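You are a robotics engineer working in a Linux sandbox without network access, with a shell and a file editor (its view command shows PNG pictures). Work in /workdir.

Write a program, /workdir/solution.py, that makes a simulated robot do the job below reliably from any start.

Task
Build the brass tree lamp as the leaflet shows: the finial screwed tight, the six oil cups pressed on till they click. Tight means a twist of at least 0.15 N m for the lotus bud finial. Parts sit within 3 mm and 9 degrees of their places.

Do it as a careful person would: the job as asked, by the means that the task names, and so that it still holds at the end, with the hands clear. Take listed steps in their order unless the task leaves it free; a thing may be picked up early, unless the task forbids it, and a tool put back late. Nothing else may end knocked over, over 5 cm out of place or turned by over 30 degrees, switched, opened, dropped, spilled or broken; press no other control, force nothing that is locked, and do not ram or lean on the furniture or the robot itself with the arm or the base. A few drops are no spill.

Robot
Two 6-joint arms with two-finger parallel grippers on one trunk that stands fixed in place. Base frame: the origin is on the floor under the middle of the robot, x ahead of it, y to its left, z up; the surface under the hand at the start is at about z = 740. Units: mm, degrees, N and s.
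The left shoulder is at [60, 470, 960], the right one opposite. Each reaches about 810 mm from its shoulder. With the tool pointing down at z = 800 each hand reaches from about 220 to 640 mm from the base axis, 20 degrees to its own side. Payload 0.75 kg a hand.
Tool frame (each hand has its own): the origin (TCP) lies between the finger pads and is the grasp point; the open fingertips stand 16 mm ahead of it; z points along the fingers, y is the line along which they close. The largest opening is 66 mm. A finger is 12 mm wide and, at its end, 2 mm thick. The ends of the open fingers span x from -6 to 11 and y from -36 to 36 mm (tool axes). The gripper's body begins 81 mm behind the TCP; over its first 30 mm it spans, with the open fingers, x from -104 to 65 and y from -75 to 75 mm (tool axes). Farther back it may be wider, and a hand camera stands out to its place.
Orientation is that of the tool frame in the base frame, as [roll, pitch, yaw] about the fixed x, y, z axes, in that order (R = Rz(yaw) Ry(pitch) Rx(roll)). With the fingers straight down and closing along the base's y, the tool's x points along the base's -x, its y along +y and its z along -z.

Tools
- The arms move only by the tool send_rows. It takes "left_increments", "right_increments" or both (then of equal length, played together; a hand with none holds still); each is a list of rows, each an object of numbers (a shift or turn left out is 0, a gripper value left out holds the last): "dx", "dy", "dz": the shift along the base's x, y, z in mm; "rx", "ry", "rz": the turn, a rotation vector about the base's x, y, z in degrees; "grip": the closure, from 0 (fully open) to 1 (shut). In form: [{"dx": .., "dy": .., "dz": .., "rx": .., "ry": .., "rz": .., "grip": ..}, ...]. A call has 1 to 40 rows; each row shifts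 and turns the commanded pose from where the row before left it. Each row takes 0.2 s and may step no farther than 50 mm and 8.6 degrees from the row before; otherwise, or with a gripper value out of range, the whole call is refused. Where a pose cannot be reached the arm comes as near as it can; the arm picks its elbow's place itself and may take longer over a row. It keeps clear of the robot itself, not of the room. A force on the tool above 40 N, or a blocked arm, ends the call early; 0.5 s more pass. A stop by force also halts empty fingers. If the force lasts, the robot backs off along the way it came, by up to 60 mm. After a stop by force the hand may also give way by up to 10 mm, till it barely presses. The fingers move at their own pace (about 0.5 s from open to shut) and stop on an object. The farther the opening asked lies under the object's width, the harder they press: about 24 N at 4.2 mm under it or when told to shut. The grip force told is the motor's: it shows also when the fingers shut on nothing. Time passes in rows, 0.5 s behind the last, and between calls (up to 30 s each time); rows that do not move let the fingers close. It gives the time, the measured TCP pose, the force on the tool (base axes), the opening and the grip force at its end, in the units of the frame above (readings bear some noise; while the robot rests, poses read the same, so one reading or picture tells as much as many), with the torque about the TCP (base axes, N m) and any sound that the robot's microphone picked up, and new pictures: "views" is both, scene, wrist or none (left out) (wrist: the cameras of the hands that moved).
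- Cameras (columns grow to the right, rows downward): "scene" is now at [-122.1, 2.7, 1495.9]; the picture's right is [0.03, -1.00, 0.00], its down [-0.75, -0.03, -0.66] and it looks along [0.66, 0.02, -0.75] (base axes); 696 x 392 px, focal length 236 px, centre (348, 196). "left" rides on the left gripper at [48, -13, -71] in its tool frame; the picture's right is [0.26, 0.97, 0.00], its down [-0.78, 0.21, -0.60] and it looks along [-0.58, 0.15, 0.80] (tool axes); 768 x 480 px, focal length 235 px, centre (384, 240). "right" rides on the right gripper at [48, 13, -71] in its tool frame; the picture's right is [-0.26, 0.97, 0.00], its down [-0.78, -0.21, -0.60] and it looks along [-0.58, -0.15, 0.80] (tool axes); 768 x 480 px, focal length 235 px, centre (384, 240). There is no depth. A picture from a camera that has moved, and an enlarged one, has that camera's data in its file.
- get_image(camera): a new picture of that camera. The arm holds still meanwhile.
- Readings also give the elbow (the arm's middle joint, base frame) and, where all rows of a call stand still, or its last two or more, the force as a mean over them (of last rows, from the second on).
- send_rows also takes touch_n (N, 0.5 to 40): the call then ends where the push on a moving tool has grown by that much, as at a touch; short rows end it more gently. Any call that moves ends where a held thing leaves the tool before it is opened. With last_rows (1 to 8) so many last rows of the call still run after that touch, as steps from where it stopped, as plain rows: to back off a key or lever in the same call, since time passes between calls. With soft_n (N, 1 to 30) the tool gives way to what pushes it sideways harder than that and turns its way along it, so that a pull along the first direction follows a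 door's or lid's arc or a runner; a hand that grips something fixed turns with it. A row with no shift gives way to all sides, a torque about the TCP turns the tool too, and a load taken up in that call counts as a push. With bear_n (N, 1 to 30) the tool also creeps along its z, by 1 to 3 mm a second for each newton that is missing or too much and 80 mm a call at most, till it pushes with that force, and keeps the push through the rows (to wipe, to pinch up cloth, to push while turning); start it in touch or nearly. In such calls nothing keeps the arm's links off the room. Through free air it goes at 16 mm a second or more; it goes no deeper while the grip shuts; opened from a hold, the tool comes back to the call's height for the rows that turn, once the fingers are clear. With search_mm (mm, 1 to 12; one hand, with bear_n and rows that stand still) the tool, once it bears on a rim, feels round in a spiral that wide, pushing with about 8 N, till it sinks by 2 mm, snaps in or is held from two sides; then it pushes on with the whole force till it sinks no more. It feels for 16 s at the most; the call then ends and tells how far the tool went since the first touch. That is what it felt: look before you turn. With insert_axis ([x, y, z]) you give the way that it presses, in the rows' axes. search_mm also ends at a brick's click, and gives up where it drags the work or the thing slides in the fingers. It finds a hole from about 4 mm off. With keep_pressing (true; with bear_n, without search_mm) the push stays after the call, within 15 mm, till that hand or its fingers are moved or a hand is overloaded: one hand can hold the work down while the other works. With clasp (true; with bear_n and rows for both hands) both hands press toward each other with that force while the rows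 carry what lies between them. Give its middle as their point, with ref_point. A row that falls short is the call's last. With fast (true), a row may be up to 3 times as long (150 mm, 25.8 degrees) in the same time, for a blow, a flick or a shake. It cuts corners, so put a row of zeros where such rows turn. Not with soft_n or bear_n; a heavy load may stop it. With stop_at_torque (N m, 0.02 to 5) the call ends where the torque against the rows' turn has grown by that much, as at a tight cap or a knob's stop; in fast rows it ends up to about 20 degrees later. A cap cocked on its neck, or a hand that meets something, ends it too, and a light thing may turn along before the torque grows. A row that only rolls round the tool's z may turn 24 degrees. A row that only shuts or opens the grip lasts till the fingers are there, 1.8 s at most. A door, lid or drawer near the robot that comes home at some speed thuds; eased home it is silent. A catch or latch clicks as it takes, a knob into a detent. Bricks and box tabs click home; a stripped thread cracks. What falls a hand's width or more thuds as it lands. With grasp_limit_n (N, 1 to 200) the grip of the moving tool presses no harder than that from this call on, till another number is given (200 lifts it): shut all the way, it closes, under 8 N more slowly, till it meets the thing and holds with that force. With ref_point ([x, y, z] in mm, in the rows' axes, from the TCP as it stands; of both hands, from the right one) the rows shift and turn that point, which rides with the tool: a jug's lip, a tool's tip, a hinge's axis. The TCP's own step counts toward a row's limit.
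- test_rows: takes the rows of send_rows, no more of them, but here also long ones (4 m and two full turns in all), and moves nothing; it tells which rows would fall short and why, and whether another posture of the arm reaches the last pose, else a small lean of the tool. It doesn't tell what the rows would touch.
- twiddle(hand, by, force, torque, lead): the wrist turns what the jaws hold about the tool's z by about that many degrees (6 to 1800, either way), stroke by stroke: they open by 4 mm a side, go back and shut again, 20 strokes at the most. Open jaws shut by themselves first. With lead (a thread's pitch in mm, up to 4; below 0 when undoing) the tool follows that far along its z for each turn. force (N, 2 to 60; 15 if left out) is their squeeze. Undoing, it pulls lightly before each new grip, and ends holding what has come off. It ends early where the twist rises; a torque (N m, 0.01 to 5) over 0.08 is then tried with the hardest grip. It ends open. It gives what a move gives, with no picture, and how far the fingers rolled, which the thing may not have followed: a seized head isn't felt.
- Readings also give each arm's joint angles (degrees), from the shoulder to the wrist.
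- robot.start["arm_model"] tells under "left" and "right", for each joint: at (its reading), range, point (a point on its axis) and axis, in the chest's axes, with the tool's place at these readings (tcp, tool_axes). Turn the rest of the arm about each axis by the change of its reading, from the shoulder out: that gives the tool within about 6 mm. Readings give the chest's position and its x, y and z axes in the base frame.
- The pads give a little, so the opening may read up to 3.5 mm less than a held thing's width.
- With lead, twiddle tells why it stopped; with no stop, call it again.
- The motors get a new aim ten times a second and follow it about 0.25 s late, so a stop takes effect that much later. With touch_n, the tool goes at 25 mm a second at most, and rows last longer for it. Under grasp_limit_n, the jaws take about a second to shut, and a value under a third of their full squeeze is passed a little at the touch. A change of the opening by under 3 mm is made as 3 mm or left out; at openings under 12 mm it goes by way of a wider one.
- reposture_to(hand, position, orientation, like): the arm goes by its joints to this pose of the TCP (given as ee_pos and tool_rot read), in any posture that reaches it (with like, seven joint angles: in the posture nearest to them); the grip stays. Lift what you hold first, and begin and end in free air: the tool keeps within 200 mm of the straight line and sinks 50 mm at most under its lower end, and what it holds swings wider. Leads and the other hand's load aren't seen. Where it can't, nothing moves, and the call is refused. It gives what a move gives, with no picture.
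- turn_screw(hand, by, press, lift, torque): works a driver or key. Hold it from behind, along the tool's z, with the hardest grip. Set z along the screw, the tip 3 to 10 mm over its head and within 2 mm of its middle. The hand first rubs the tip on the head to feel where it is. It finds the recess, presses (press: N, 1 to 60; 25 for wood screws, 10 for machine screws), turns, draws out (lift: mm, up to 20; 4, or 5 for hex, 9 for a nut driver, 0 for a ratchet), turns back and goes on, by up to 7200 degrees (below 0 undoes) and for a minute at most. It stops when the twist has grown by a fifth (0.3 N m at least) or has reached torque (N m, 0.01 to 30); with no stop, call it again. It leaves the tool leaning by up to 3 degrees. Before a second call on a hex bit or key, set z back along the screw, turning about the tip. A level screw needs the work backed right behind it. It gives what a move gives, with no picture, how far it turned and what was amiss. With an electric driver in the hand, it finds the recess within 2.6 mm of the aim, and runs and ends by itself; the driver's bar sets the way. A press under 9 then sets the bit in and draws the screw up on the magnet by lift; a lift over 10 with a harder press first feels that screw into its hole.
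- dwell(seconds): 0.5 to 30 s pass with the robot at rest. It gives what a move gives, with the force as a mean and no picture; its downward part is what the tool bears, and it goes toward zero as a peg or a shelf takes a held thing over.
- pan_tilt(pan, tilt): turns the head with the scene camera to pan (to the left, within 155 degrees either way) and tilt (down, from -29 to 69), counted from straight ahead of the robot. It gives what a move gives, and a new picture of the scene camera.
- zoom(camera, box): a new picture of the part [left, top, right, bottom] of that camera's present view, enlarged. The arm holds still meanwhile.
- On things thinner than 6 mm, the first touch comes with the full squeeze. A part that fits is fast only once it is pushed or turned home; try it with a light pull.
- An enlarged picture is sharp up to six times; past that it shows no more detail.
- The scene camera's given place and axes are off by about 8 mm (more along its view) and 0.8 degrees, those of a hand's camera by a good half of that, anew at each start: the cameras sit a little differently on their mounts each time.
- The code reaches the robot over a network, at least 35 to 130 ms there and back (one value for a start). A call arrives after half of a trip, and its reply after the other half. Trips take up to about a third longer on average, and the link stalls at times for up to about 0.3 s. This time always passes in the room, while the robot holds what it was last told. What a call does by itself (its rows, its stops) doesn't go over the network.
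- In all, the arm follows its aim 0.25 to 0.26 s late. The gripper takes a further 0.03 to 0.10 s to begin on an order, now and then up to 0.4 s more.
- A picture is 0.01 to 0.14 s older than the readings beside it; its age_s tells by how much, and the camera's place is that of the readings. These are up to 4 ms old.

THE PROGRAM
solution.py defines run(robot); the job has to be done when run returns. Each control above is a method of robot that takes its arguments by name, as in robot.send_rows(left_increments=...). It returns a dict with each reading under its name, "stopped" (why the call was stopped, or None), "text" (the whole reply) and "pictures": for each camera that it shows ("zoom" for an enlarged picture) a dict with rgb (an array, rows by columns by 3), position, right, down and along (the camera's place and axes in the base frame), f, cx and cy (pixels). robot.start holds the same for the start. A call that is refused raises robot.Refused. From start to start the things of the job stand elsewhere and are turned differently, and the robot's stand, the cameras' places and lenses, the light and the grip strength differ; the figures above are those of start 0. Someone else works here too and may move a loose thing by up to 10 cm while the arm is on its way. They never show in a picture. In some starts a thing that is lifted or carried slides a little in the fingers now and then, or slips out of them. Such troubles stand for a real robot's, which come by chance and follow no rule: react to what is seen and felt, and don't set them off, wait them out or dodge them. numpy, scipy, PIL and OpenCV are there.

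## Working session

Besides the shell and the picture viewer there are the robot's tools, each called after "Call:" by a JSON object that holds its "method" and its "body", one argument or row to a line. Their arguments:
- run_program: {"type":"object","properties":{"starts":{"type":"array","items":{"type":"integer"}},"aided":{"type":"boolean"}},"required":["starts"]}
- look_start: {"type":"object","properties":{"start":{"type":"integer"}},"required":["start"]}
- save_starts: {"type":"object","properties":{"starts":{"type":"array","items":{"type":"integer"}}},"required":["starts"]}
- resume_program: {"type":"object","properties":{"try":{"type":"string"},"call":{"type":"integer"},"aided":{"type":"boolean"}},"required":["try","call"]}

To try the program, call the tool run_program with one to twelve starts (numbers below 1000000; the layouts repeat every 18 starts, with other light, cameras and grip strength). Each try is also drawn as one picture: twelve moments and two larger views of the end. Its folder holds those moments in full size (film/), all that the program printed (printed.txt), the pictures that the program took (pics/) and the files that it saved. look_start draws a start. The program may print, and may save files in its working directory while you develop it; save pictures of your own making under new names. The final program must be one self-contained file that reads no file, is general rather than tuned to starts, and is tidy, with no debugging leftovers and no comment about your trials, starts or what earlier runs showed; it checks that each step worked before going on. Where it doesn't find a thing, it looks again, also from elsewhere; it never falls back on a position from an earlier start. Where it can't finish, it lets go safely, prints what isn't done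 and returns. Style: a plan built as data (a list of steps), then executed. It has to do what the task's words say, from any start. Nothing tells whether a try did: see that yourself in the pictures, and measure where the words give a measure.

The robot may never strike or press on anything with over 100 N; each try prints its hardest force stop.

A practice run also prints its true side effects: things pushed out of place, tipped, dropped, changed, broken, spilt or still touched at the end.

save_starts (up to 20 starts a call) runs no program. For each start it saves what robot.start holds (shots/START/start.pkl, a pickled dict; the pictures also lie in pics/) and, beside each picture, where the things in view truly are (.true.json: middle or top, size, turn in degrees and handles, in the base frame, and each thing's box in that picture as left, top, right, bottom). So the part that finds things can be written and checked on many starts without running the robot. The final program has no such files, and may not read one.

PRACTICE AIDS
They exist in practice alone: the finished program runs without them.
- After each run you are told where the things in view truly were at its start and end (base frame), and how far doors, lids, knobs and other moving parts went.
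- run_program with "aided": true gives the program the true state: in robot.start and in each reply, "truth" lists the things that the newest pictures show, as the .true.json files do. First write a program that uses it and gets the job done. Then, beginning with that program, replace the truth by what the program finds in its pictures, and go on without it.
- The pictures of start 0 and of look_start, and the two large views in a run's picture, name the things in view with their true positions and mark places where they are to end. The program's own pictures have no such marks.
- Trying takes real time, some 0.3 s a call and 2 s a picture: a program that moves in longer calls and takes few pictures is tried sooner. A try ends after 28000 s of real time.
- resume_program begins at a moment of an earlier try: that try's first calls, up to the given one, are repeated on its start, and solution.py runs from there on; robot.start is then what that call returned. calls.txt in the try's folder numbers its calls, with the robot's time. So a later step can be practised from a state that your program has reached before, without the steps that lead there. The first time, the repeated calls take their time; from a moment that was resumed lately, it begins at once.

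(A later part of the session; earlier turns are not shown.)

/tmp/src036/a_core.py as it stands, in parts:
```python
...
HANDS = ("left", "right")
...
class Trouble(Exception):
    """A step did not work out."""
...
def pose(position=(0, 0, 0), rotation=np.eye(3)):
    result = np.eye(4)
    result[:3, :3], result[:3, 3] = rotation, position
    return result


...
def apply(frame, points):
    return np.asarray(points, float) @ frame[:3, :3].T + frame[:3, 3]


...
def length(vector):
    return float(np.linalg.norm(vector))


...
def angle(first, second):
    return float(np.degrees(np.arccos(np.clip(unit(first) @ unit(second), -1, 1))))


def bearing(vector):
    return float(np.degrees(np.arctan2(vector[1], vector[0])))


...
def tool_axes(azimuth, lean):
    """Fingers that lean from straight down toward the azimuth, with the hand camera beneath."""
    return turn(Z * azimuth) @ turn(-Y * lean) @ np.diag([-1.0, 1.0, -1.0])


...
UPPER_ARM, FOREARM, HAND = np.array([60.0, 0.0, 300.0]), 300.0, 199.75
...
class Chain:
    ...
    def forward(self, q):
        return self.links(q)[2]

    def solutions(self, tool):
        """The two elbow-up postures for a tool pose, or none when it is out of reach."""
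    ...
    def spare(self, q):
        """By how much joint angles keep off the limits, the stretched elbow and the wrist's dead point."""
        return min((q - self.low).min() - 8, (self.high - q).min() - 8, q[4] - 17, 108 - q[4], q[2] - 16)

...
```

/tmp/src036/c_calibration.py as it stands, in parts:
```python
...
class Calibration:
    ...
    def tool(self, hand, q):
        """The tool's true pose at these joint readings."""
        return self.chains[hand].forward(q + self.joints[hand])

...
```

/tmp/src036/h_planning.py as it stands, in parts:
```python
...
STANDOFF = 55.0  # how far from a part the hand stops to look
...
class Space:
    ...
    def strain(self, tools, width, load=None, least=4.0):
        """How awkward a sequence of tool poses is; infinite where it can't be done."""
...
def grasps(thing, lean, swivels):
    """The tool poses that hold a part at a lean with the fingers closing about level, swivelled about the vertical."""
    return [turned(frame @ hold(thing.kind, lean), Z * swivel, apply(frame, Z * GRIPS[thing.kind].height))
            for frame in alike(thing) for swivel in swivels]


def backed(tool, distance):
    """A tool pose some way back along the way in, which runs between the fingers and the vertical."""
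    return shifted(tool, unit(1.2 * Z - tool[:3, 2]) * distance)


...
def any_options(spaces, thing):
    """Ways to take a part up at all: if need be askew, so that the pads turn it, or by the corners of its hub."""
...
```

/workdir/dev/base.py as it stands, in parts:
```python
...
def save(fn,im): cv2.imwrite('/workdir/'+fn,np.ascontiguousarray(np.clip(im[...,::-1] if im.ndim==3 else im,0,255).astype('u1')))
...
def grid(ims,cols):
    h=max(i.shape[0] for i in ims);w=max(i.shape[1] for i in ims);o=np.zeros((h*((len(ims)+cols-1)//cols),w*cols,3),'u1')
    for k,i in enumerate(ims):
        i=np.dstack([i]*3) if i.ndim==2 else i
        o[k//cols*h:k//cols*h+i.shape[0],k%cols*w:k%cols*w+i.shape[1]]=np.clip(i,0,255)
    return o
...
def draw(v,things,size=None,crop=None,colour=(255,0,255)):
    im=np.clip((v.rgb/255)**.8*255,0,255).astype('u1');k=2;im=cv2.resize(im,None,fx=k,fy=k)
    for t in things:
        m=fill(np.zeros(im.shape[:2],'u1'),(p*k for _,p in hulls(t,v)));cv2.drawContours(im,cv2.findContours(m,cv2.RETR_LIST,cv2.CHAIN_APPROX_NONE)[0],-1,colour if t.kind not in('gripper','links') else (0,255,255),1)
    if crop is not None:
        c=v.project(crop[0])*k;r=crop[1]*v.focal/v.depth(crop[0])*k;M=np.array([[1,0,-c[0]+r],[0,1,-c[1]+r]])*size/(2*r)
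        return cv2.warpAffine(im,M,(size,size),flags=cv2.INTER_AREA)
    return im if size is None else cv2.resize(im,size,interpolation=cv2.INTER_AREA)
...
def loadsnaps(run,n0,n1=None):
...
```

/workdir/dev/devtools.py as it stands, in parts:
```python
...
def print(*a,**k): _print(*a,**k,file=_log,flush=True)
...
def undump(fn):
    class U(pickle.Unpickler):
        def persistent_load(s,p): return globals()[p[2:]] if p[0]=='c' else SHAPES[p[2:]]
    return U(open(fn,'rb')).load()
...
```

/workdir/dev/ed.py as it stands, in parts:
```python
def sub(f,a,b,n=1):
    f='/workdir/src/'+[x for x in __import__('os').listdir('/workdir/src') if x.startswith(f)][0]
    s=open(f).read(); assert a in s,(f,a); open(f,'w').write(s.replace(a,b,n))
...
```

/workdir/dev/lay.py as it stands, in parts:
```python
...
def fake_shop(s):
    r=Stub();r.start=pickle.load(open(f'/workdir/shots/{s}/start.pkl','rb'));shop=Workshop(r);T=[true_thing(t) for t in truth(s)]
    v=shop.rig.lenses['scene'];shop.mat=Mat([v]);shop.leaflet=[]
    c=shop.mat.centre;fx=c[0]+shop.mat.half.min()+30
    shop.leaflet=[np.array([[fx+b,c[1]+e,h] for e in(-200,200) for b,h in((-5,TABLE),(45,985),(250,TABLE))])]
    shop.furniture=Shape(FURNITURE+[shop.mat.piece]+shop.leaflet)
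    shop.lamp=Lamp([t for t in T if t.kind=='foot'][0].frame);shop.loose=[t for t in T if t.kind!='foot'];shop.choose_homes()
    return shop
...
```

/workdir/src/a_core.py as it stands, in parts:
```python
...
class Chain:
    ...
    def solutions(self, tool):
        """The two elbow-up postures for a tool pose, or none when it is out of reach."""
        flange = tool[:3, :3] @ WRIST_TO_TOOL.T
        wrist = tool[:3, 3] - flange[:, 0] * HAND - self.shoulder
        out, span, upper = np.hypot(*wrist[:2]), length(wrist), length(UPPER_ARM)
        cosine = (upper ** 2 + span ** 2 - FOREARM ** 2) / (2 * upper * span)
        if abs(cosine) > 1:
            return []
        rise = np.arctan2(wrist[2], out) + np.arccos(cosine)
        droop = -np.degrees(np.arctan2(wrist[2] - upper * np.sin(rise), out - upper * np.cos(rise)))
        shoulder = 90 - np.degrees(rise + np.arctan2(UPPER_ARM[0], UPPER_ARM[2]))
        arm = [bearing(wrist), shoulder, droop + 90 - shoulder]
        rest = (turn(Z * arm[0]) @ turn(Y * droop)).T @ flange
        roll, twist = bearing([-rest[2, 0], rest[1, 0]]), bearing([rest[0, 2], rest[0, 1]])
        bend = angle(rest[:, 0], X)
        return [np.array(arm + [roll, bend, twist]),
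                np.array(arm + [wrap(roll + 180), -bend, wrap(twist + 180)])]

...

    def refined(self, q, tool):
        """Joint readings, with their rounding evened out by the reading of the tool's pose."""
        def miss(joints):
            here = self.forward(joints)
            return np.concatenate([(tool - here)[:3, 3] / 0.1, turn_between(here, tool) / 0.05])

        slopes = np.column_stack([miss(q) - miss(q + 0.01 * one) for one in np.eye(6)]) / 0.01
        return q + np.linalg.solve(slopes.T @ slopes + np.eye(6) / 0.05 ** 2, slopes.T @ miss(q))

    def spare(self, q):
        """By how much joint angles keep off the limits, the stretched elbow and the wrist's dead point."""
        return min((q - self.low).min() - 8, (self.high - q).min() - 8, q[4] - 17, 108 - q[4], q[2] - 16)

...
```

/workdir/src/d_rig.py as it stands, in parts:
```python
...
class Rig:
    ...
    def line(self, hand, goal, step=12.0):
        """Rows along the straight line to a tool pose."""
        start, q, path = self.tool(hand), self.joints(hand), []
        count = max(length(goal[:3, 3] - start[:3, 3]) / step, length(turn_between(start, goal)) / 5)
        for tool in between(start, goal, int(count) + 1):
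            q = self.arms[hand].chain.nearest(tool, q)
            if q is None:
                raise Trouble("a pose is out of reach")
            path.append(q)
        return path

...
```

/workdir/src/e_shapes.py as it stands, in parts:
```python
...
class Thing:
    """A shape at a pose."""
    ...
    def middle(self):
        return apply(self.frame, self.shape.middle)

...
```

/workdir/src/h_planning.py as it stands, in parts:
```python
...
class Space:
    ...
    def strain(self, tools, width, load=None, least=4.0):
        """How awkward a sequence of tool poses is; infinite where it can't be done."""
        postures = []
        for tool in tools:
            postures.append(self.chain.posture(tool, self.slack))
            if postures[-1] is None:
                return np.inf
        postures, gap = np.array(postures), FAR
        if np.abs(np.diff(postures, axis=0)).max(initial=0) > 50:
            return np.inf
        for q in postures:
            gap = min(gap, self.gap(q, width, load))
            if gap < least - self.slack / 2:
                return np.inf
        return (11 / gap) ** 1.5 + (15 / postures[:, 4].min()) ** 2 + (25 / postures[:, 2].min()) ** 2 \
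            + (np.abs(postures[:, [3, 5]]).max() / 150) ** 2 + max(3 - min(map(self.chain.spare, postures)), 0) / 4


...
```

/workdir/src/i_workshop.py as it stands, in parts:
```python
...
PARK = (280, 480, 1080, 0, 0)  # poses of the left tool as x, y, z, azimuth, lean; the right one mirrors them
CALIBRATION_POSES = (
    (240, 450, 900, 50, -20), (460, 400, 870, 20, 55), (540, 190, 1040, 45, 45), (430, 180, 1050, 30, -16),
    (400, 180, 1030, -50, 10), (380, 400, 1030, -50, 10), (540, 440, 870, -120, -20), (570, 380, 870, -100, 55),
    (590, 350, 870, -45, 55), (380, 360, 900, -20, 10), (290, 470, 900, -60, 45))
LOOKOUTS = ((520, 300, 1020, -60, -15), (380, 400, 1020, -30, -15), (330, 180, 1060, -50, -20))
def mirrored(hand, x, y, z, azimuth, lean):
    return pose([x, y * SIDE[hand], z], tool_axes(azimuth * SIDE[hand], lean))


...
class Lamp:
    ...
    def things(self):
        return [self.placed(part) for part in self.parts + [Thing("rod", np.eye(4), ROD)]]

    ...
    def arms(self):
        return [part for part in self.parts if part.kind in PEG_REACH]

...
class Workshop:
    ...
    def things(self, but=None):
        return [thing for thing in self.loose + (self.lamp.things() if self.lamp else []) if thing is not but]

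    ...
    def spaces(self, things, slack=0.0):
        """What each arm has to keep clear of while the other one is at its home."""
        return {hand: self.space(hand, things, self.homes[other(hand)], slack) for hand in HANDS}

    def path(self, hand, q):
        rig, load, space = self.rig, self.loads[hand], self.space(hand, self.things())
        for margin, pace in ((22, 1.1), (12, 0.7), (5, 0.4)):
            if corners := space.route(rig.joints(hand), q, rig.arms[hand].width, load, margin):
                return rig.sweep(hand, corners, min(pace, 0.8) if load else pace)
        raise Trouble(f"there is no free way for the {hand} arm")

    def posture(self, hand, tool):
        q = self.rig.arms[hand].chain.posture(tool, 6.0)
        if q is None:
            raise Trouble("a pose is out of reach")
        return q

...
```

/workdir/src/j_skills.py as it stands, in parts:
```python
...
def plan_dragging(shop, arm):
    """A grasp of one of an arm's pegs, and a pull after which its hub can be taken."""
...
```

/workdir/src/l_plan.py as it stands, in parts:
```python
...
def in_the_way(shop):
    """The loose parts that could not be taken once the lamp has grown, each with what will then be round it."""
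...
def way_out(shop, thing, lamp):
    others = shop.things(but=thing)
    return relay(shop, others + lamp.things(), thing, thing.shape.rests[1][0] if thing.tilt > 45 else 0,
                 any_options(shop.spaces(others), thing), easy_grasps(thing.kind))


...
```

```bash
cd /workdir; ls runs/037_start33/v_1[01][0-9][0-9]_* | sed 's/.*v_//' | tr '\n' ' '; grep -h "^  sight" runs/03[67]_start*/log.txt | sed 's/  */ /g' | awk -F'[][]' '{print $2,"|",$4,"|",$8}' | cut -c1-70 | awk 'NR%2==1{a=$0} NR%2==0{print a, " >> ", $0}' | sed "s/'//g; s/left/l/g; s/right/r/g; s/scene/s/g" | cut -c1-150 | head -80
```

```text
1011_left.pkl 1011_right.pkl 1011_scene.pkl 1019_left.pkl 1019_right.pkl 1019_scene.pkl 1031_left.pkl 1031_right.pkl 1031_scene.pkl 1047_left.pkl 1047_right.pkl 1047_scene.pkl 1057_right.pkl 1059_right.pkl 1069_left.pkl 1069_right.pkl 1069_scene.pkl 1084_left.pkl 1084_right.pkl 1086_right.pkl 1096_left.pkl 1096_right.pkl 1102_right.pkl 1122_left.pkl 1122_right.pkl 1122_scene.pkl 1136_left.pkl 1136_right.pkl 1139_right.pkl 1153_left.pkl 1153_right.pkl 1159_left.pkl 1159_right.pkl 1177_left.pkl 1177_right.pkl 1177_scene.pkl 1191_left.pkl 1191_right.pkl 1193_right.pkl l, r, s |  55. 134. | -0.5 0.8 -0.6 0. 0. -0. -0.2 0.  >>  l, r, s |  25. 123. |  0.3 1.2 -0.4 0. 0. -0. 0. -0. 
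l, r, s | 48. 85. |  0.1 -0.7 -0.5 -0. 0. 0. -0.1 0.2  >>  l, r, s | 41. 67. | -0.2 0.2 -0.1 -0. 0. 0. -0.1 -0.1
l, r, s |  99. 121. | -0. -0.2 -1.5 0. 0. 0. -0. 0.3   >>  l, r, s | 88. 91. | -0. 0. -0.1 0. -0. 0. -0. 0.4 0.2
l, r |  65. 129. | -0.7 0.8 -0.2 0. 0. 0. -0.1 0.3 -0. 0.1   >>  l, r |  53. 110. | -0.1 -0.1 -0.2 0. -0. -0. -0.1 -0. 0.1 -
l, r, s |  40. 134. |  0.3 -0.7 0. -0. -0. 0. 0. 0.2   >>  l, r, s |  38. 129. |  0.2 0.4 -0.1 -0. -0. 0. 0. 0.1
l, r, s |  24. 168. | -0.4 -1. -0. -0. 0. 0. 0.1 0.1   >>  l, r, s |  22. 161. | -0.2 -0.2 -0. 0. 0. 0. -0. 0. 0
l, r, s |  79. 132. |  0.5 0.4 -0.3 -0. -0. -0. 0.1 0  >>  l, r, s |  82. 122. |  0.3 0. -0.3 -0. -0. 0. 0. 0. 0
l, r, s |  57. 137. |  0.4 -0.2 0.5 -0. 0. -0. -0.1 -  >>  l, r, s |  50. 138. | -0.2 -0.2 0.2 -0. 0. -0. 0. -0.
l, r, s |  85. 120. | -0.2 0.1 0.2 -0. -0. -0. 0.3 -0  >>  l, r, s |  78. 118. |  0.2 0.2 0.1 -0. -0. -0. 0. -0.
l, r, s | 100. 117. | -0.9 -0.3 -1. 0. -0. 0. 0.3 0.8  >>  l, r, s |  81. 128. |  0.1 0.5 -0.2 0. -0. -0. 0. 0.3
l, r | 73. 84. | -0.7 -0.3 -0.8 0. -0. -0. 0.3 0.4 -0.4 0.6  >>  l, r | 58. 93. |  0.1 0.2 0. 0. -0. -0. 0.1 0.1 -0.2 0.4 -0
l, r, s |  90. 160. |  0. 0. 0.2 -0. 0. -0. 0.1 -0.2   >>  l, r | 47. 95. | -0.1 0. 0.1 -0. 0. 0. 0.1 -0.1 -0.1 -0.1 0
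l, r, s | 107. 137. | -0.5 -0.6 -0.1 0. 0. -0. 0.1 0.  >>  l, r |  61. 122. |  0.3 0.2 -0.1 0. 0. 0. 0. -0.1 -0. 0.1 0
l, r, s |  77. 144. |  0.2 1. 0. -0. 0. 0. -0.1 0.3 -  >>  l, r, s |  54. 141. |  0.1 -0.2 0.2 -0. 0. -0. 0. 0.2
l, r, s |  67. 106. | -0.7 0.4 -0.5 0. -0. -0. -0.1 -  >>  l, r, s |  60. 107. | -0.1 -0.1 0. 0. -0. -0. -0. 0. 
l, r, s |  99. 136. |  0.1 0.8 -0.2 0. -0. 0. 0. 0.7   >>  l, r, s |  94. 129. | -0. -0.2 -0. 0. -0. -0. -0.1 0.
l, r, s |  91. 134. |  0.5 0.2 0.1 -0. 0. 0. 0.4 0.5   >>  l, r, s |  80. 108. | -0.1 -0.1 0.1 -0. -0. -0. 0.4 0
l, r, s |  99. 134. | -0.1 0.4 -0.1 -0. -0. 0. 0. -0.  >>  l, r, s |  82. 133. |  0.1 -0.2 -0.1 -0. -0. -0. -0.1
l, r, s |  72. 125. |  0.7 0.4 -0.2 0. -0. 0. 0. 0.1   >>  l, r, s |  55. 102. | -0.1 0.2 -0.2 0. -0. 0. 0.1 0. 
l, r, s |  29. 170. |  0.9 -1.2 0.1 0. 0. 0. -0.1 0.   >>  l, r, s |  24. 165. |  0.1 0.1 -0. 0. -0. 0. 0. -0. -
l, r, s |  43. 122. | -0.3 -0.4 -0.2 0. 0. -0. -0. 0.  >>  l, r, s |  30. 118. |  0.3 -0.6 -0.1 0. 0. -0. -0. -0
l, r, s |  96. 105. | -1. 1.1 -0.4 0. -0. -0. 0.1 -0.  >>  l, r, s |  70. 125. |  0.1 -0.5 -0.3 0. 0. -0. -0.1 0
l, r, s | 92. 91. | -0.5 -0.1 0.1 0. -0. -0. 0.3 0.5   >>  l, r, s |  82. 104. | -0.1 -0.1 0.1 0. -0. -0. 0.2 0.
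l, r | 37. 69. | -1.4 0.3 -0.3 0. 0. -0. 0.1 -0.2 0.2 -0.6   >>  l, r | 23. 73. |  0.5 -0.1 -0.1 0. -0. -0. 0.1 -0.1 -0.1 -0
r |  0. 56. |  0. 0. 0. 0. 0. 0. -0. -0.1 -0. -0. -0.1 -0.   >>  r |  0. 56. |  0. 0. 0. 0. 0. 0. 0. 0. 0. -0. -0.1 0. 
l, r, s |  72. 181. | -0. -1.2 0.3 -0. -0. 0. -0.1 -0  >>  l, r, s |  68. 181. |  0. -0.1 0.1 -0. -0. 0. 0.1 0. 
l, r, s |  66. 113. |  0.5 0.3 -0.9 -0. -0. 0. 0.1 -0  >>  l, r, s |  52. 108. | -0.3 0.1 -0.5 0. -0. 0. -0. -0.
l, r, s |  78. 127. | -1.1 -0.7 -0.5 -0. -0. -0. 0.2   >>  l, r, s |  72. 124. | -0.1 -0.1 -0.3 -0. 0. 0. -0. -0
l, r, s | 104. 112. | -0.9 0.9 -0.1 0. 0. -0. 0.6 -0.  >>  l, r, s |  74. 123. |  0. 0.1 -0.1 0. -0. 0. -0. -0.1
l, r |  86. 107. | -0.2 0.4 -1.8 -0. 0. -0. -0.2 -0.2 0.2 -  >>  l, r |  83. 117. |  0.6 0.2 -0.5 -0. 0. -0. 0. 0. -0.1 -0.2
l, r, s |  77. 137. | -0.5 -0.5 -1. 0. 0. 0. 0.2 -0.1  >>  l, r, s |  66. 130. |  0.3 -0.1 -0.3 -0. 0. -0. -0. 0
l, r | 39. 95. | -0. -0.6 -0.1 0. 0. 0. 0.1 -0.1 -0. -0. -0  >>  l, r |  27. 105. |  0.1 -0.4 -0.1 0. -0. -0. -0. -0. 0. -0.
l, r, s |  87. 147. |  0.1 0.8 -0.6 -0. 0. 0. -0. 0.   >>  l, r, s |  62. 145. | -0.1 0.1 0.1 -0. 0. -0. -0.1 0.
l, r, s |  78. 106. | -0.7 -0.6 0.2 -0. 0. -0. -0.2 -  >>  l, r, s | 67. 99. | -0.1 -0.2 0.3 -0. -0. 0. 0. -0.3 
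l, r, s | 104. 111. |  0.6 0.3 -0.5 0. -0. 0. 0.1 0.3  >>  l, r, s | 80. 91. | -0. -0.5 0.5 0. -0. 0. -0.1 -0. -
l, r, s |  92. 124. |  0. -0.2 -0.4 0. 0. -0. 0.4 0.4  >>  l, r, s |  71. 123. | -0.2 -0. 0.2 -0. -0. -0. -0. -0
l, r, s |  90. 138. | -0.4 -0.4 0.6 -0. -0. -0. -0.1   >>  l, r, s |  79. 133. |  0.2 -0.2 0.3 0. -0. 0. -0. -0.
l, r, s |  80. 151. |  0.8 -0.8 0.1 -0. 0. 0. 0.3 0.6  >>  l, r |  45. 119. | -0.4 0.3 0.1 -0. 0. 0. -0. -0. -0.1 0.1 
l, r, s |  54. 135. | -0.6 0.6 -0.5 -0. 0. -0. -0.2 -  >>  l, r, s |  43. 136. | -0. 0.2 0.2 0. 0. -0. -0. 0.1 -
l, r, s |  62. 117. | -0. 1.1 -1.1 -0. 0. 0. -0.3 -0.  >>  l, r, s |  49. 125. | -0.2 -0.3 -0.4 -0. 0. 0. 0.1 0.
l, r, s |  88. 113. |  0.3 0.7 -1.6 0. 0. -0. -0.2 -0  >>  l, r, s |  76. 117. | -0. -0.3 0.1 0. 0. 0. -0.1 0.1 
l, r | 33. 80. | -0.7 1.7 -0.6 0. -0. -0. 0.1 -0.1 -0.1 -0.  >>  l, r | 27. 86. | -0.1 0.6 -0.2 0. 0. -0. -0.1 0. -0. 0.2 0.
l, r, s | 78. 82. | -0.4 -1.6 -0.1 -0. 0. -0. 0.1 -0.  >>  l, r, s | 70. 79. | -0.2 -0.1 0. -0. 0. -0. 0.1 -0. 0
l, r, s |  76. 164. | -0.4 0.1 -1.1 -0. 0. -0. 0.1 0.  >>  l, r, s |  63. 155. |  0.1 0.3 -0.3 -0. 0. -0. 0.1 0.
l, r, s |  25. 120. |  0.7 2.5 -0.5 0. 0. 0. -0. 0.1   >>  l, r, s |  21. 126. |  0.2 0.7 -0.1 0. 0. -0. 0. -0. 
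l, r, s |  70. 123. |  0.2 0.7 -1.1 0. 0. 0. -0. -0.1  >>  l, r, s |  55. 105. | -0.4 -1.1 -0.8 0. 0. -0. 0. -0.
l, r, s |  74. 121. |  0. 0.1 -0.7 0. -0. 0. 0.1 0. 0  >>  l, r, s |  69. 115. |  0. 0.2 -0.3 0. -0. 0. 0.1 0. 0
l, r | 39. 82. | -0. 1.7 -0.5 0. 0. -0. 0. 0. 0.3 0.4 0.2 -  >>  l, r | 20. 76. |  0.6 -0.1 -0. 0. -0. 0. -0. -0.1 -0.1 -0.3
l, r | 32. 58. | -1.3 1.1 -0.2 -0. 0. -0. 0. -0.1 0. -0.1 -  >>  r |  0. 61. |  0. 0. 0. 0. 0. 0. 0. -0. -0. -0.1 -0.1 -0. 
l, r, s |  64. 163. |  1.1 1. -0.3 0. -0. -0. 0. -0.   >>  l, r, s |  54. 168. | -0.1 0.1 -0. 0. -0. 0. 0. -0.1 
l, r, s |  62. 112. | -0.3 -1.3 -1.8 0. 0. -0. -0.2 -  >>  l, r, s | 22. 86. | -0.1 -1.1 -0.2 -0. -0. -0. -0.1 -
l, r, s | 100. 121. | -1.1 0. -1.2 -0. 0. -0. -0. 0.1  >>  l, r, s |  73. 124. |  0.2 -0.1 -0.1 -0. 0. 0. 0. -0.
l, r, s |  93. 125. | -0.9 0.4 -1. -0. 0. -0. -0.4 -0  >>  l, r, s |  74. 113. | -0. 0.3 -0. -0. 0. 0. -0. -0.1 
l, r, s | 109. 134. | -0.9 -0. -0.5 0. 0. 0. -0.1 0.6  >>  l, r, s |  92. 129. | -0. 0.1 -0.2 0. 0. 0. -0.2 -0.1
l, r |  67. 107. |  1.5 0.9 0.1 0. 0. 0. 0.2 0.1 -0.1 -0.1   >>  r | 35. 76. |  2.2 -0. -0.1 0. -0. -0. 0.1 -0. 0. -0.1 0.1 -0. 
l, r |  68. 106. |  1.4 0.5 -0.2 -0. 0. 0. 0.1 0.2 -0.1 -0.  >>  l, r |  54. 102. |  1.7 0.4 -0.2 0. -0. 0. -0. 0. 0.1 0. -0
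l, r |  67. 108. |  1.8 0.8 -0.4 0. 0. 0. 0.1 0.2 0. -0.2 0  >>  r | 43. 77. |  1.9 0.4 -0.3 0. -0. 0. 0.1 -0. 0. -0. 0.1 -0. 
l, r |  73. 108. |  1.6 0.3 -0.2 0. 0. 0. 0.2 0.2 -0.1 -0.2  >>  l, r |  58. 109. |  0.3 0.5 0. 0. 0. 0. 0.2 0.1 -0. -0. 0.1
l, r, s |  62. 132. |  0.4 -1.3 -0.3 -0. 0. 0. -0.1 -  >>  l, r, s |  50. 132. | -0.4 -0.3 -0.9 0. 0. -0. -0. -0
l, r, s | 100. 137. | -0.1 0.1 -1.2 -0. 0. -0. -0.1 -  >>  l, r, s |  72. 134. | -0.1 -0.2 -0.3 -0. 0. -0. 0. 0.
l, r, s |  79. 116. | -0.5 -1.2 -1.7 0. 0. -0. -0.2 0  >>  l, r, s |  61. 105. | -0.1 -0.3 -0.4 0. 0. 0. -0.1 0.
l, r, s | 111. 119. | -0. -0.2 -1.3 0. -0. -0. -0.1 0  >>  l, r, s |  75. 130. | -0.2 -0.3 0.3 0. 0. 0. -0.2 0.1
l, r, s | 100. 125. | -0.5 0.5 -1.4 0. 0. 0. 0. -0.1   >>  l, r, s |  80. 124. |  0.3 -0. -0.4 0. 0. -0. 0. -0.1
l, r, s |  91. 124. |  0.2 0.2 -0.5 -0. -0. -0. -0.2   >>  l, r, s |  71. 120. | -0.2 -0.1 -0.3 -0. -0. 0. -0. 0
l, r, s |  65. 116. | -0.7 -0.1 -0.4 0. -0. 0. 0. -0.  >>  l, r, s |  59. 119. |  0.4 0.4 -0.4 0. -0. -0. -0.1 0
l, r, s |  63. 137. | -0. 1. -0. -0. 0. 0. 0.3 0.2 -0  >>  l, r, s |  53. 120. | -0.1 -0.1 -0.1 -0. 0. 0. 0.1 0.
```

```bash
cd /workdir/dev; python3 - <<'E'
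from base import *
V=loadsnaps('037_start33',1096,1102)+loadsnaps('037_start33',1153,1159)
print([(v.n,v.camera) for v in V])
save('m.png',grid([draw(v,v.things,330,((v.things[0].middle+v.things[1].middle)/2,35)) for v in V],4))
E
```

```text
[(1096, 'left'), (1096, 'right'), (1102, 'right'), (1153, 'right'), (1153, 'left'), (1159, 'left'), (1159, 'right')]
```

View /workdir/m.png

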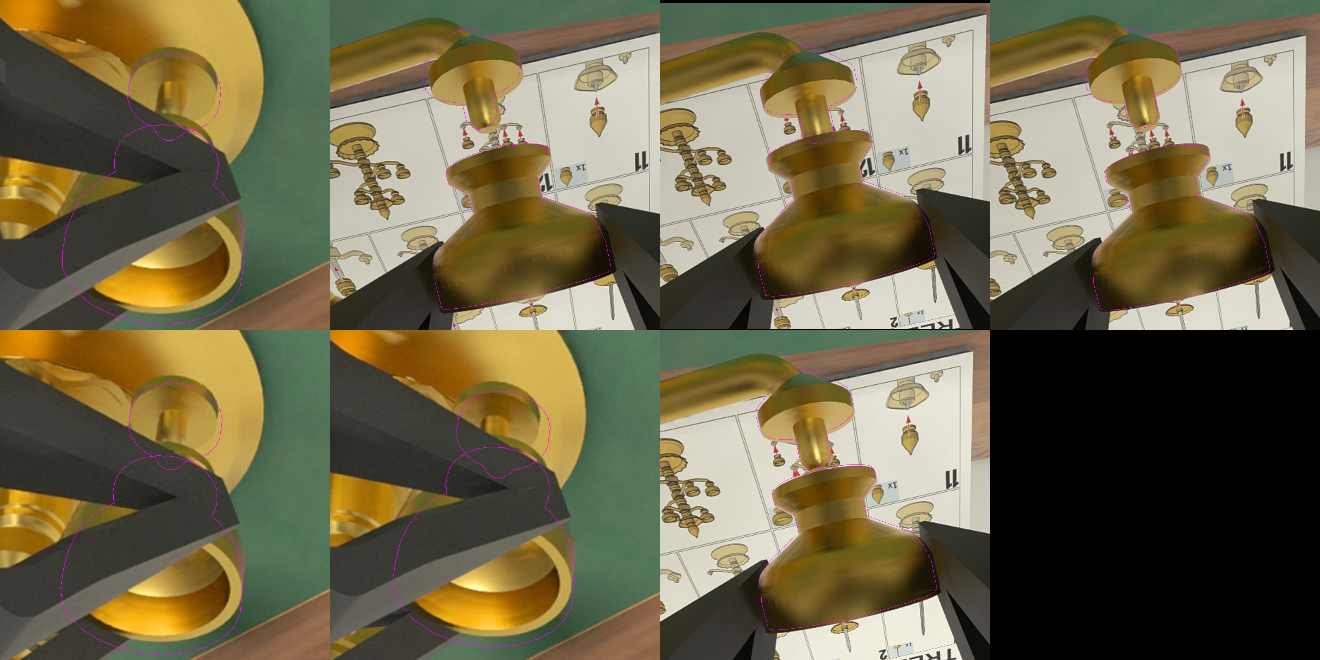

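```bash
cd /workdir/dev; cat lay.py t7.py ed.py t61.py; ls ../runs | tail -32 | tr '\n' ' '
```

```text
from base import *
def true_thing(t):
    k=KIND[t['name']];sh=SHAPES[k]
    if k=='foot': return Thing(k,pose([*t['centre'][:2],749],turn(Z*t['yaw'])))
    if k in PEG_REACH: R=turn(Z*t['yaw'])
    elif t['tilt']>30: R=turn(Z*t['yaw'])@turn(Y*t['tilt'])
    elif t['tilt']>3: R=turn(X*t['tilt'])
    else: R=turn(Z*t['yaw'])
    return Thing(k,pose(t['centre']-R@sh.middle,R))
class Stub: pass
def fake_shop(s):
    r=Stub();r.start=pickle.load(open(f'/workdir/shots/{s}/start.pkl','rb'));shop=Workshop(r);T=[true_thing(t) for t in truth(s)]
    v=shop.rig.lenses['scene'];shop.mat=Mat([v]);shop.leaflet=[]
    c=shop.mat.centre;fx=c[0]+shop.mat.half.min()+30
    shop.leaflet=[np.array([[fx+b,c[1]+e,h] for e in(-200,200) for b,h in((-5,TABLE),(45,985),(250,TABLE))])]
    shop.furniture=Shape(FURNITURE+[shop.mat.piece]+shop.leaflet)
    shop.lamp=Lamp([t for t in T if t.kind=='foot'][0].frame);shop.loose=[t for t in T if t.kind!='foot'];shop.choose_homes()
    return shop
STACK=[('drip plate',32,0),('bead',50,0),('long arm',76,0),('bead',92,0),('middle arm',118,90),('bead',134,0),('short arm',160,0),('bead',176,0),('top bowl',202,0),('finial',218,0)]
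from lay import *
import base
for s in sys.argv[1:]:
  t0=time.time();shop=undump(s,0) if '_' in s else fake_shop(int(s));f0=shop.lamp.frame;f0=shop.lamp.frame=pose(f0[:3,3],turn(Z*(45+(bearing(f0[:3,0])-45)%90)));out=[]
  by=min((0,12,-12,22,-22),key=lambda by:trouble_with_cups(shop,spun(f0,by))+abs(by)/12);shop.lamp.frame=spun(f0,by);out.append(f'turn{by} {time.time()-t0:.0f}s')
  for thing,lamp in list(in_the_way(shop)):
    p=way_out(shop,thing,lamp);out.append(f'ROOM[{thing.kind},{p and round(p.cost,1)}]')
    if p: shop.loose.remove(thing);shop.loose.append(p.via)
  for st in PLAN:
    if st.skill not in(THREAD,SET_ON_PEG): continue
    k,h=st.kind,st.place[2]
    if k=='cup' and not any(t.kind=='cup' for t in shop.loose): continue
    seat=Seat(k,shop.lamp.frame@st.part().frame,*((9,0) if k=='cup' else (ROD_TOP-h,max(ROD_SHOULDER-25-h,0))));o=k.split()[0][:2]+':'
    try:
      for i in range(4):
        f=choose(shop,seat)
        if not f: raise Trouble
        shop.loose.remove(f.thing);o+=f"{f.take.hand[0]}{angle(-f.take.tool[:3,2],f.thing.frame[:3,2]):.0f}"+('^' if f.take.above else '')+('(%.0f)'%f.cost if f.cost>7 else '')
        if f.via is None: break
        shop.loose.append(f.via);o+='>'
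    except Trouble as e: o+='FAIL'
    out.append(o);shop.lamp.parts.append(st.part())
  print(s,len(shop.loose),'%.0fs'%(time.time()-t0),' '.join(out),flush=True)
def sub(f,a,b,n=1):
    f='/workdir/src/'+[x for x in __import__('os').listdir('/workdir/src') if x.startswith(f)][0]
    s=open(f).read(); assert a in s,(f,a); open(f,'w').write(s.replace(a,b,n))
def between(f,a,b,new):
    import os
    f='/workdir/src/'+[x for x in os.listdir('/workdir/src') if x.startswith(f)][0];s=open(f).read();i=s.index(a);j=s.index(b,i) if b else len(s);open(f,'w').write(s[:i]+new+s[j:])
from lay import *
for s in sys.argv[1:]:
  shop=undump(s,2) if '_' in s else fake_shop(int(s))
  if '_' not in s: f0=shop.lamp.frame;shop.lamp.frame=spun(pose(f0[:3,3],turn(Z*90)),-22)
  shop.loose=[t for t in shop.loose if t.kind!='drip plate'];shop.lamp.parts.append(PLAN[2].part())
  for thing,lamp in list(in_the_way(shop)):
    t0=time.time();print(thing.kind,way_out(shop,thing,lamp))
    o,move=plan_dragging(shop,thing);print(o.hand,angle(-o.tool[:3,2],Z),bearing(o.tool[:3,2]),move,time.time()-t0)
    thing.frame=pulled(thing.frame,*move);print(thing.middle,bearing(thing.frame[:3,0]),[t.kind for t,_ in in_the_way(shop)],way_out(shop,thing,lamp))
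032_start5 033_start5 034_start18 034_start19 034_start20 034_start21 034_start22 034_start24 035_start18 035_start19 035_start20 035_start21 035_start22 035_start24 036_start20 036_start23 036_start25 036_start26 036_start27 036_start28 036_start29 036_start34 036_start35 037_start30 037_start31 037_start32 037_start33 037_start36 037_start37 037_start41 037_start46 037_start53 
```

```bash
cd /workdir/dev; export OMP_NUM_THREADS=1; grep -h "^Trouble\|^GAVE\|^END\|  room\|  drag\|relay" ../runs/035_start18/log.txt | cut -c1-160; cat > t62.py <<'E'
from lay import *
for i in (2,3):
  shop=undump('037_start36',i)
  print(i,shop.lamp.frame[:3,3],[(t.kind,t.middle.round()[:2]) for t in shop.loose if length(t.middle-[558,111,761])<250],shop.mat.centre,shop.mat.half,shop.leaflet[0][:,:2].round().tolist())
  for thing,lamp in list(in_the_way(shop)):
    t0=time.time();print(thing.kind,way_out(shop,thing,lamp),{k:round(o.cost,1) for k,o in any_options(shop.spaces(shop.things(but=thing)),thing).items()})
    o,move=plan_dragging(shop,thing);print(o and (o.hand,angle(-o.tool[:3,2],Z),bearing(o.tool[:3,2])),move,time.time()-t0)
    sp=shop.spaces(shop.things(but=thing))
    for side in (1,-1):
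      peg=Thing('peg',pose(apply(thing.frame,[side*55.5,0,16])))
      print(peg.middle,sorted([(round(sp[h].strain([backed(t,STANDOFF),t],30,least=6),1),h,l,round(bearing(t[:3,2]))) for h in HANDS for l in (-30,-15,0,20,35,50) for t in grasps(peg,l,[0])])[:8])
E
python3 t62.py
```

```text
  room short arm [561. 113. 761.] [550. 445. 762.]
  relay top bowl [ 572. -226.  756.] right 7.3 [340.  40. 757.] 0 0
Trouble (put the finial on the rod at (0, 0, 224)): the lamp is not where it was
Trouble (put the finial on the rod at (0, 0, 224)): the lamp is not where it was
Trouble (put the finial on the rod at (0, 0, 224)): the lamp is not where it was
Trouble (put the finial on the rod at (0, 0, 224)): the lamp is not where it was
Trouble (put the finial on the rod at (0, 0, 224)): the lamp is not where it was
Trouble (put the finial on the rod at (0, 0, 224)): the lamp is not where it was
GAVE UP
2 [464.36 140.46 749.78] [('drip plate', array([521., -54.])), ('long arm', array([450., 272.])), ('short arm', array([560., 112.])), ('cup', array([338., 180.])), ('cup', array([335., 123.])), ('finial', array([402.,  -9.]))] [434.35 142.07] [160.03 389.73] [[641.0, -111.0], [691.0, -111.0], [896.0, -111.0], [656.0, 341.0], [706.0, 341.0], [912.0, 341.0]]
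short arm Fetch(cost=np.float64(7.517311640909471), thing=<base.Thing object at 0x7f0adb922620>, take=Option(cost=np.float64(2.3629999259831846), hand='left', tool=array([[  0.03,  -1.  ,   0.02, 560.02],
       [ -0.87,  -0.03,  -0.5 , 118.4 ],
       [  0.5 ,  -0.  ,  -0.87, 766.62],
       [  0.  ,   0.  ,   0.  ,   1.  ]]), above=0), via=<base.Thing object at 0x7f0adb006090>) {('left', -30): np.float64(2.4), ('left', -20): np.float64(2.8), ('left', 20): np.float64(2.8), ('left', 30): np.float64(2.4), ('left', 40): np.float64(2.6), ('left', 50): np.float64(3.2)}
None None 1.7719225883483887
[558.44 167.77 769.12] [(np.float64(0.9), 'left', -30, -105), (np.float64(0.9), 'left', 20, -90), (np.float64(0.9), 'left', 20, -75), (np.float64(1.0), 'left', -30, -90), (np.float64(1.0), 'left', 20, -105), (np.float64(1.0), 'left', 35, -90), (np.float64(1.0), 'left', 35, -75), (np.float64(1.1), 'left', -15, -105)]
[561.99  56.83 769.  ] [(inf, 'left', -30, -165), (inf, 'left', -30, -150), (inf, 'left', -30, -135), (inf, 'left', -30, -120), (inf, 'left', -30, -105), (inf, 'left', -30, -90), (inf, 'left', -30, -75), (inf, 'left', -30, -60)]
3 [464.81 141.2  750.21] [('long arm', array([450., 272.])), ('short arm', array([560., 112.])), ('cup', array([338., 180.])), ('cup', array([335., 123.])), ('finial', array([402.,  -9.]))] [434.35 142.07] [160.03 389.73] [[641.0, -111.0], [691.0, -111.0], [896.0, -111.0], [656.0, 341.0], [706.0, 341.0], [912.0, 341.0]]
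short arm None {}
None None 2.7803940773010254
[558.44 167.77 769.12] [(np.float64(1.3), 'left', -30, -105), (np.float64(1.3), 'left', 35, -90), (np.float64(1.4), 'left', -30, -90), (np.float64(1.4), 'left', 20, -90), (np.float64(1.4), 'left', 20, -75), (np.float64(1.4), 'left', 35, -105), (np.float64(1.6), 'left', 20, -105), (np.float64(1.6), 'left', 35, -75)]
[561.99  56.83 769.  ] [(inf, 'left', -30, -165), (inf, 'left', -30, -150), (inf, 'left', -30, -135), (inf, 'left', -30, -120), (inf, 'left', -30, -105), (inf, 'left', -30, -90), (inf, 'left', -30, -75), (inf, 'left', -30, -60)]
```

```bash
cd /workdir; cp -r src /tmp/src037; cd dev; grep -n "rests\|\.solutions(\|\.nearest(" ../src/*.py | cut -c1-170; grep -h -A4 "^  sight" ../runs/03[67]_start*/log.txt | grep "note (" | sed 's/[][(),]/ /g; s/array//' | awk '{printf "%s:%s ", $2,$5; if($2<0 || $5<3) printf "| "}' | fold -w 220 | head -12; grep -h "^Trouble" ../runs/03[5-7]*/log.txt | sed 's/.*): //' | cut -c1-60 | sort | uniq -c
```

```text
../src/a_core.py:144:        return min(self.solutions(tool), key=lambda other: np.abs(other - q).sum(), default=None)
../src/a_core.py:160:        return next((q for q in self.solutions(tool)[:1] if self.spare(q) > -slack), None)
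../src/d_rig.py:191:            q = self.arms[hand].chain.nearest(tool, q)
../src/e_shapes.py:38:    def __init__(self, pieces, rests=((0, 0),), rough=0.0, dish=False, spacing=4.0):
../src/e_shapes.py:39:        """rests: (pitch, roll) of each way that it can lie; rough: how far lobes and facets stray from it;
../src/e_shapes.py:41:        self.pieces, self.rests, self.rough, self.dish, self.spacing = pieces, rests, rough, dish, spacing
../src/g_survey.py:60:    for pitch, roll in SHAPES[kind].rests:
../src/j_skills.py:151:        others, lying = shop.things(but=thing), thing.shape.rests[1][0]
../src/l_plan.py:87:    return relay(shop, others + lamp.things(), thing, thing.shape.rests[1][0] if thing.tilt > 45 else 0,
../src/l_plan.py:141:                    rests = [0] + [SHAPES[kind].rests[1][0]] * (kind in ROLLING)
../src/l_plan.py:142:                    put_down(shop, hand, (place for rest in rests
6:4. 6:2.8 | 6:5.8 6:4.3 6:4.1 6:4.9 6:5.3 6:9.8 6:6.4 6:6.3 6:5.1 6:5.6 6:1.8 | 6:7.7 6:4.5 6:6.6 6:5.6 6:3.8 6:4.8 6:3.8 6:6.9 6:5.4 6:4.7 6:4.7 6:8.1 6:10.5 6:9.2 6:5.8 6:5. 6:3.7 6:5.5       2 a pose is out of reach
     12 no cup can be brought to its place
      6 no hand can get at the short arm
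     10 no short arm can be brought to its place
      6 no top bowl can be brought to its place
      1 the bead can't be seated as it is held
      4 the bead is not where it was
      3 the bead sticks on the rod
      4 the cup does not go on its peg
      2 the drip plate sticks on the rod
      1 the finial is not properly in the fingers
      3 the held thing left the tool; the commanded pose is now the 
     37 the lamp is not where it was
      1 the long arm is not where it was
      2 the long arm sticks on the rod
      1 the middle arm is not where it was
      2 the short arm is not where it was
      1 what was taken for a cup looks different from close by
```

```bash
cd /workdir; for r in runs/03[67]_start*; do grep -v "slide" $r/log.txt | awk '/^  sight/{if(p)printf "| "; p=0} /note \((6|2|-1|-4),/{gsub(/[][(),]|array/," "); printf "%s ", $5; p=1}'; done | fold -w 230; echo; grep -h -B3 -A1 "sticks on the rod" runs/03[67]*/log.txt | grep -v "Traceb\|run_path\|raise\|lower" | cut -c1-150 | head -30
```

```text
5.5 3.6 1.7 | 4. 0.5 | 2.8 | 5.8 5.9 0.8 | 4.3 1.3 | 6.7 3.1 1.4 8.6 1.8 4.1 2.1 | 5.6 2.1 | 7. 4.9 2.3 | 4.9 1.8 | 5.8 2. | 6.2 4.7 1.1 1.1 | 8.9 2.1 | 4.9 0.4 | 6. 1.6 | 5.3 1.6 | 9.8 9.5 9.1 8.3 | 5.6 2.3 7.3 3.3 1.8 | 6.4 1.2 
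| 6.3 1.3 | 5.1 2.3 | 8. 3.4 0. | 5.6 2.2 8.6 2.5 | 6.7 1.7 | 1.4 | 1.8 | 6.4 5.8 5.5 0.7 | 7.7 2.4 3.9 1. | 6.4 1.3 | 6.5 2.5 | 4.5 1. | 6.6 1.8 | 5.6 1.3 3.8 1.6 | 4.8 2.8 | 3.8 2.5 | 6.9 6.2 1.4 | 5.4 2.9 | 6.4 2.3 7.7 0.8 | 6.
9 2. | 5.4 2.4 | 4.7 2.9 | 6.2 4.6 0.9 | 4.8 2.2 9.1 2.5 | 4.7 1.2 | 8.1 1.8 | 5.2 1.9 | 10.4 10.6 10.6 9.9 | 10.5 10.5 9.7 9.8 | 10.5 10.3 9.7 9. | 3.8 2.4 | 5.3 1.3 9.2 2.1 | 5.8 2.3 | 5. 0.8 | 3.7 1.5 | 3.4 1.5 | 5.5 1.2 5.8 1.
9 
     slide [ 1.  -0.1  7.7] [ 0.7 -0.6 -0. ] {'touching': True, 'rest': 2} 
   wiggle drip plate 1.7 7.692332826995312
     slide [2.1 0.3 7.7] [ 1.  -0.8 -0.1] {'touching': True, 'rest': 2} 
Trouble (put the drip plate on the rod at (0, 0, 32)): the drip plate sticks on the rod
--
    ~~~~~^^^^^^^^^^^^^^^^^^^^^^^^^^^^^^^^^^^^^^^^^^^^^^^^^^^^^^^^^^^^^^^^^^^^^^
     slide [-0.9  0.1 -1.8] [ 0.1 -0.2 -0.1] {'touching': True} 
--
     slide [-2.2  0.   8.6] [ 0.7 -0.1  0. ] {'touching': True, 'rest': 2} 
   wiggle drip plate 1.7 8.55740992017843
     slide [-1.5  0.6  8.3] [ 0.8 -0.2 -0. ] {'touching': True, 'rest': 2} 
Trouble (put the drip plate on the rod at (0, 0, 32)): the drip plate sticks on the rod
--
    ~~~~~^^^^^^^^^^^^^^^^^^^^^^^^^^^^^^^^^^^^^^^^^^^^^^^^^^^^^^^^^^^^^^^^^^^^^^
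     slide [ 1.2 -0.7  2.1] [ 0.3 -0.  -0.6] {'touching': True} 
```

```bash
cd /workdir/dev; export OMP_NUM_THREADS=1; python3 - <<'E'
from ed import *
# --- kinematics: clamp at full stretch
sub('a','''        """The two elbow-up postures for a tool pose, or none when it is out of reach."""''','''        """The two elbow-up postures for a tool pose; where it is too far off, the arm stretches toward it."""''')
sub('a','''        if abs(cosine) > 1:
            return []
        rise = np.arctan2(wrist[2], out) + np.arccos(cosine)
        droop = -np.degrees(np.arctan2(wrist[2] - upper * np.sin(rise), out - upper * np.cos(rise)))
''','''        rise = np.arctan2(wrist[2], out) + np.arccos(np.clip(cosine, -1, 0.9995))
        droop = -np.degrees(np.arctan2(wrist[2] - upper * np.sin(rise), out - upper * np.cos(rise)))
''')
sub('a','''        cosine = (upper ** 2 + span ** 2 - FOREARM ** 2) / (2 * upper * span)
''','''        cosine = (upper ** 2 + span ** 2 - FOREARM ** 2) / (2 * upper * span)
''')
sub('a',', default=None)\n\n    def refined',')\n\n    def refined')
sub('a','q[2] - 16)','q[2] - 22)')
sub('a','''        return next((q for q in self.solutions(tool)[:1] if self.spare(q) > -slack), None)''','''        q = self.solutions(tool)[0]
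        return q if self.spare(q) > -slack else None''')
sub('d','''            if q is None:
                raise Trouble("a pose is out of reach")
            path.append(q)''','''            path.append(q)''')
sub('h','(25 / postures[:, 2].min()) ** 2','(32 / postures[:, 2].min()) ** 4')
E
python3 - <<'E'
from lay import *
shop=fake_shop(0);ch=shop.rig.arms['left'].chain
for x in (700,740,750,755,760,765,770,800,900,1200):
    T=pose([x,470,800],tool_axes(0,0));q=ch.solutions(T)[0];print(x,q,(ch.forward(q)-T)[:3,3],ch.spare(q))
for n in LOOKOUTS+CALIBRATION_POSES+(PARK,):
    print(n,[ (shop.rig.arms[h].chain.solutions(mirrored(h,*n))[0].round(), round(shop.rig.arms[h].chain.spare(shop.rig.arms[h].chain.solutions(mirrored(h,*n))[0]))) for h in HANDS[:1]])
E
```

```text
700 [ 0.   73.32 14.77  0.   91.9   0.  ] [-35.56   0.    -1.18] -11.324100631599208
740 [ 0.   73.53 14.6   0.   91.87  0.  ] [-75.46   0.    -2.46] -11.532672164143705
750 [ 0.   73.58 14.56  0.   91.86  0.  ] [-85.43   0.    -2.77] -11.581049461226485
755 [ 0.   73.6  14.54  0.   91.85  0.  ] [-90.42   0.    -2.93] -11.604717771353108
760 [ 0.   73.63 14.52  0.   91.85  0.  ] [-95.41   0.    -3.08] -11.628049057393511
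765 [ 0.   73.65 14.51  0.   91.84  0.  ] [-100.4     0.     -3.23] -11.651050459447504
770 [ 0.   73.67 14.49  0.   91.84  0.  ] [-105.38    0.     -3.38] -11.67372891754826
800 [ 0.   73.8  14.39  0.   91.8   0.  ] [-135.32    0.     -4.26] -11.803382969584902
900 [ 0.   74.17 14.16  0.   91.67  0.  ] [-235.14    0.     -6.87] -12.168843369514093
1200 [ 0.   74.88 13.79  0.   91.33  0.  ] [-534.82    0.    -12.45] -12.881136084871827
(520, 300, 1020, -60, -15) [(array([-24.,  40.,  39.,  10., 113.,  39.]), -5)]
(380, 400, 1020, -30, -15) [(array([-15.,   4.,  94.,   4.,  96.,  15.]), 12)]
(330, 180, 1060, -50, -20) [(array([-47.,  22.,  63.,   1., 116.,   3.]), -8)]
(240, 450, 900, 50, -20) [(array([  8., -14., 141., -14.,  69., -35.]), 29)]
(460, 400, 870, 20, 55) [(array([ -27.,   12.,  137.,  107.,   39., -143.]), 22)]
(540, 190, 1040, 45, 45) [(array([-45.,  40.,  44.,  45.,  94., -86.]), 14)]
(430, 180, 1050, 30, -16) [(array([-32.,  29.,  52., -15., 106., -65.]), 2)]
(400, 180, 1030, -50, 10) [(array([-40.,  10.,  83.,  -2.,  77.,  11.]), 31)]
(380, 400, 1030, -50, 10) [(array([ -8., -11., 108.,  -7.,  75.,  43.]), 33)]
(540, 440, 870, -120, -20) [(array([-11.,  27.,  91.,  23.,  57.,  97.]), 35)]
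(570, 380, 870, -100, 55) [(array([  8.,  50.,  64., -51.,  90., 119.]), 12)]
(590, 350, 870, -45, 55) [(array([ -1.,  29., 105., -89.,  35., 119.]), 18)]
(380, 360, 900, -20, 10) [(array([-19.,  -1., 125.,  -0.,  47.,   1.]), 30)]
(290, 470, 900, -60, 45) [(array([ 38., -11., 149., -53.,  62., 132.]), 21)]
(280, 480, 1080, 0, 0) [(array([  3., -26., 112.,   0.,  95.,   3.]), 13)]
```

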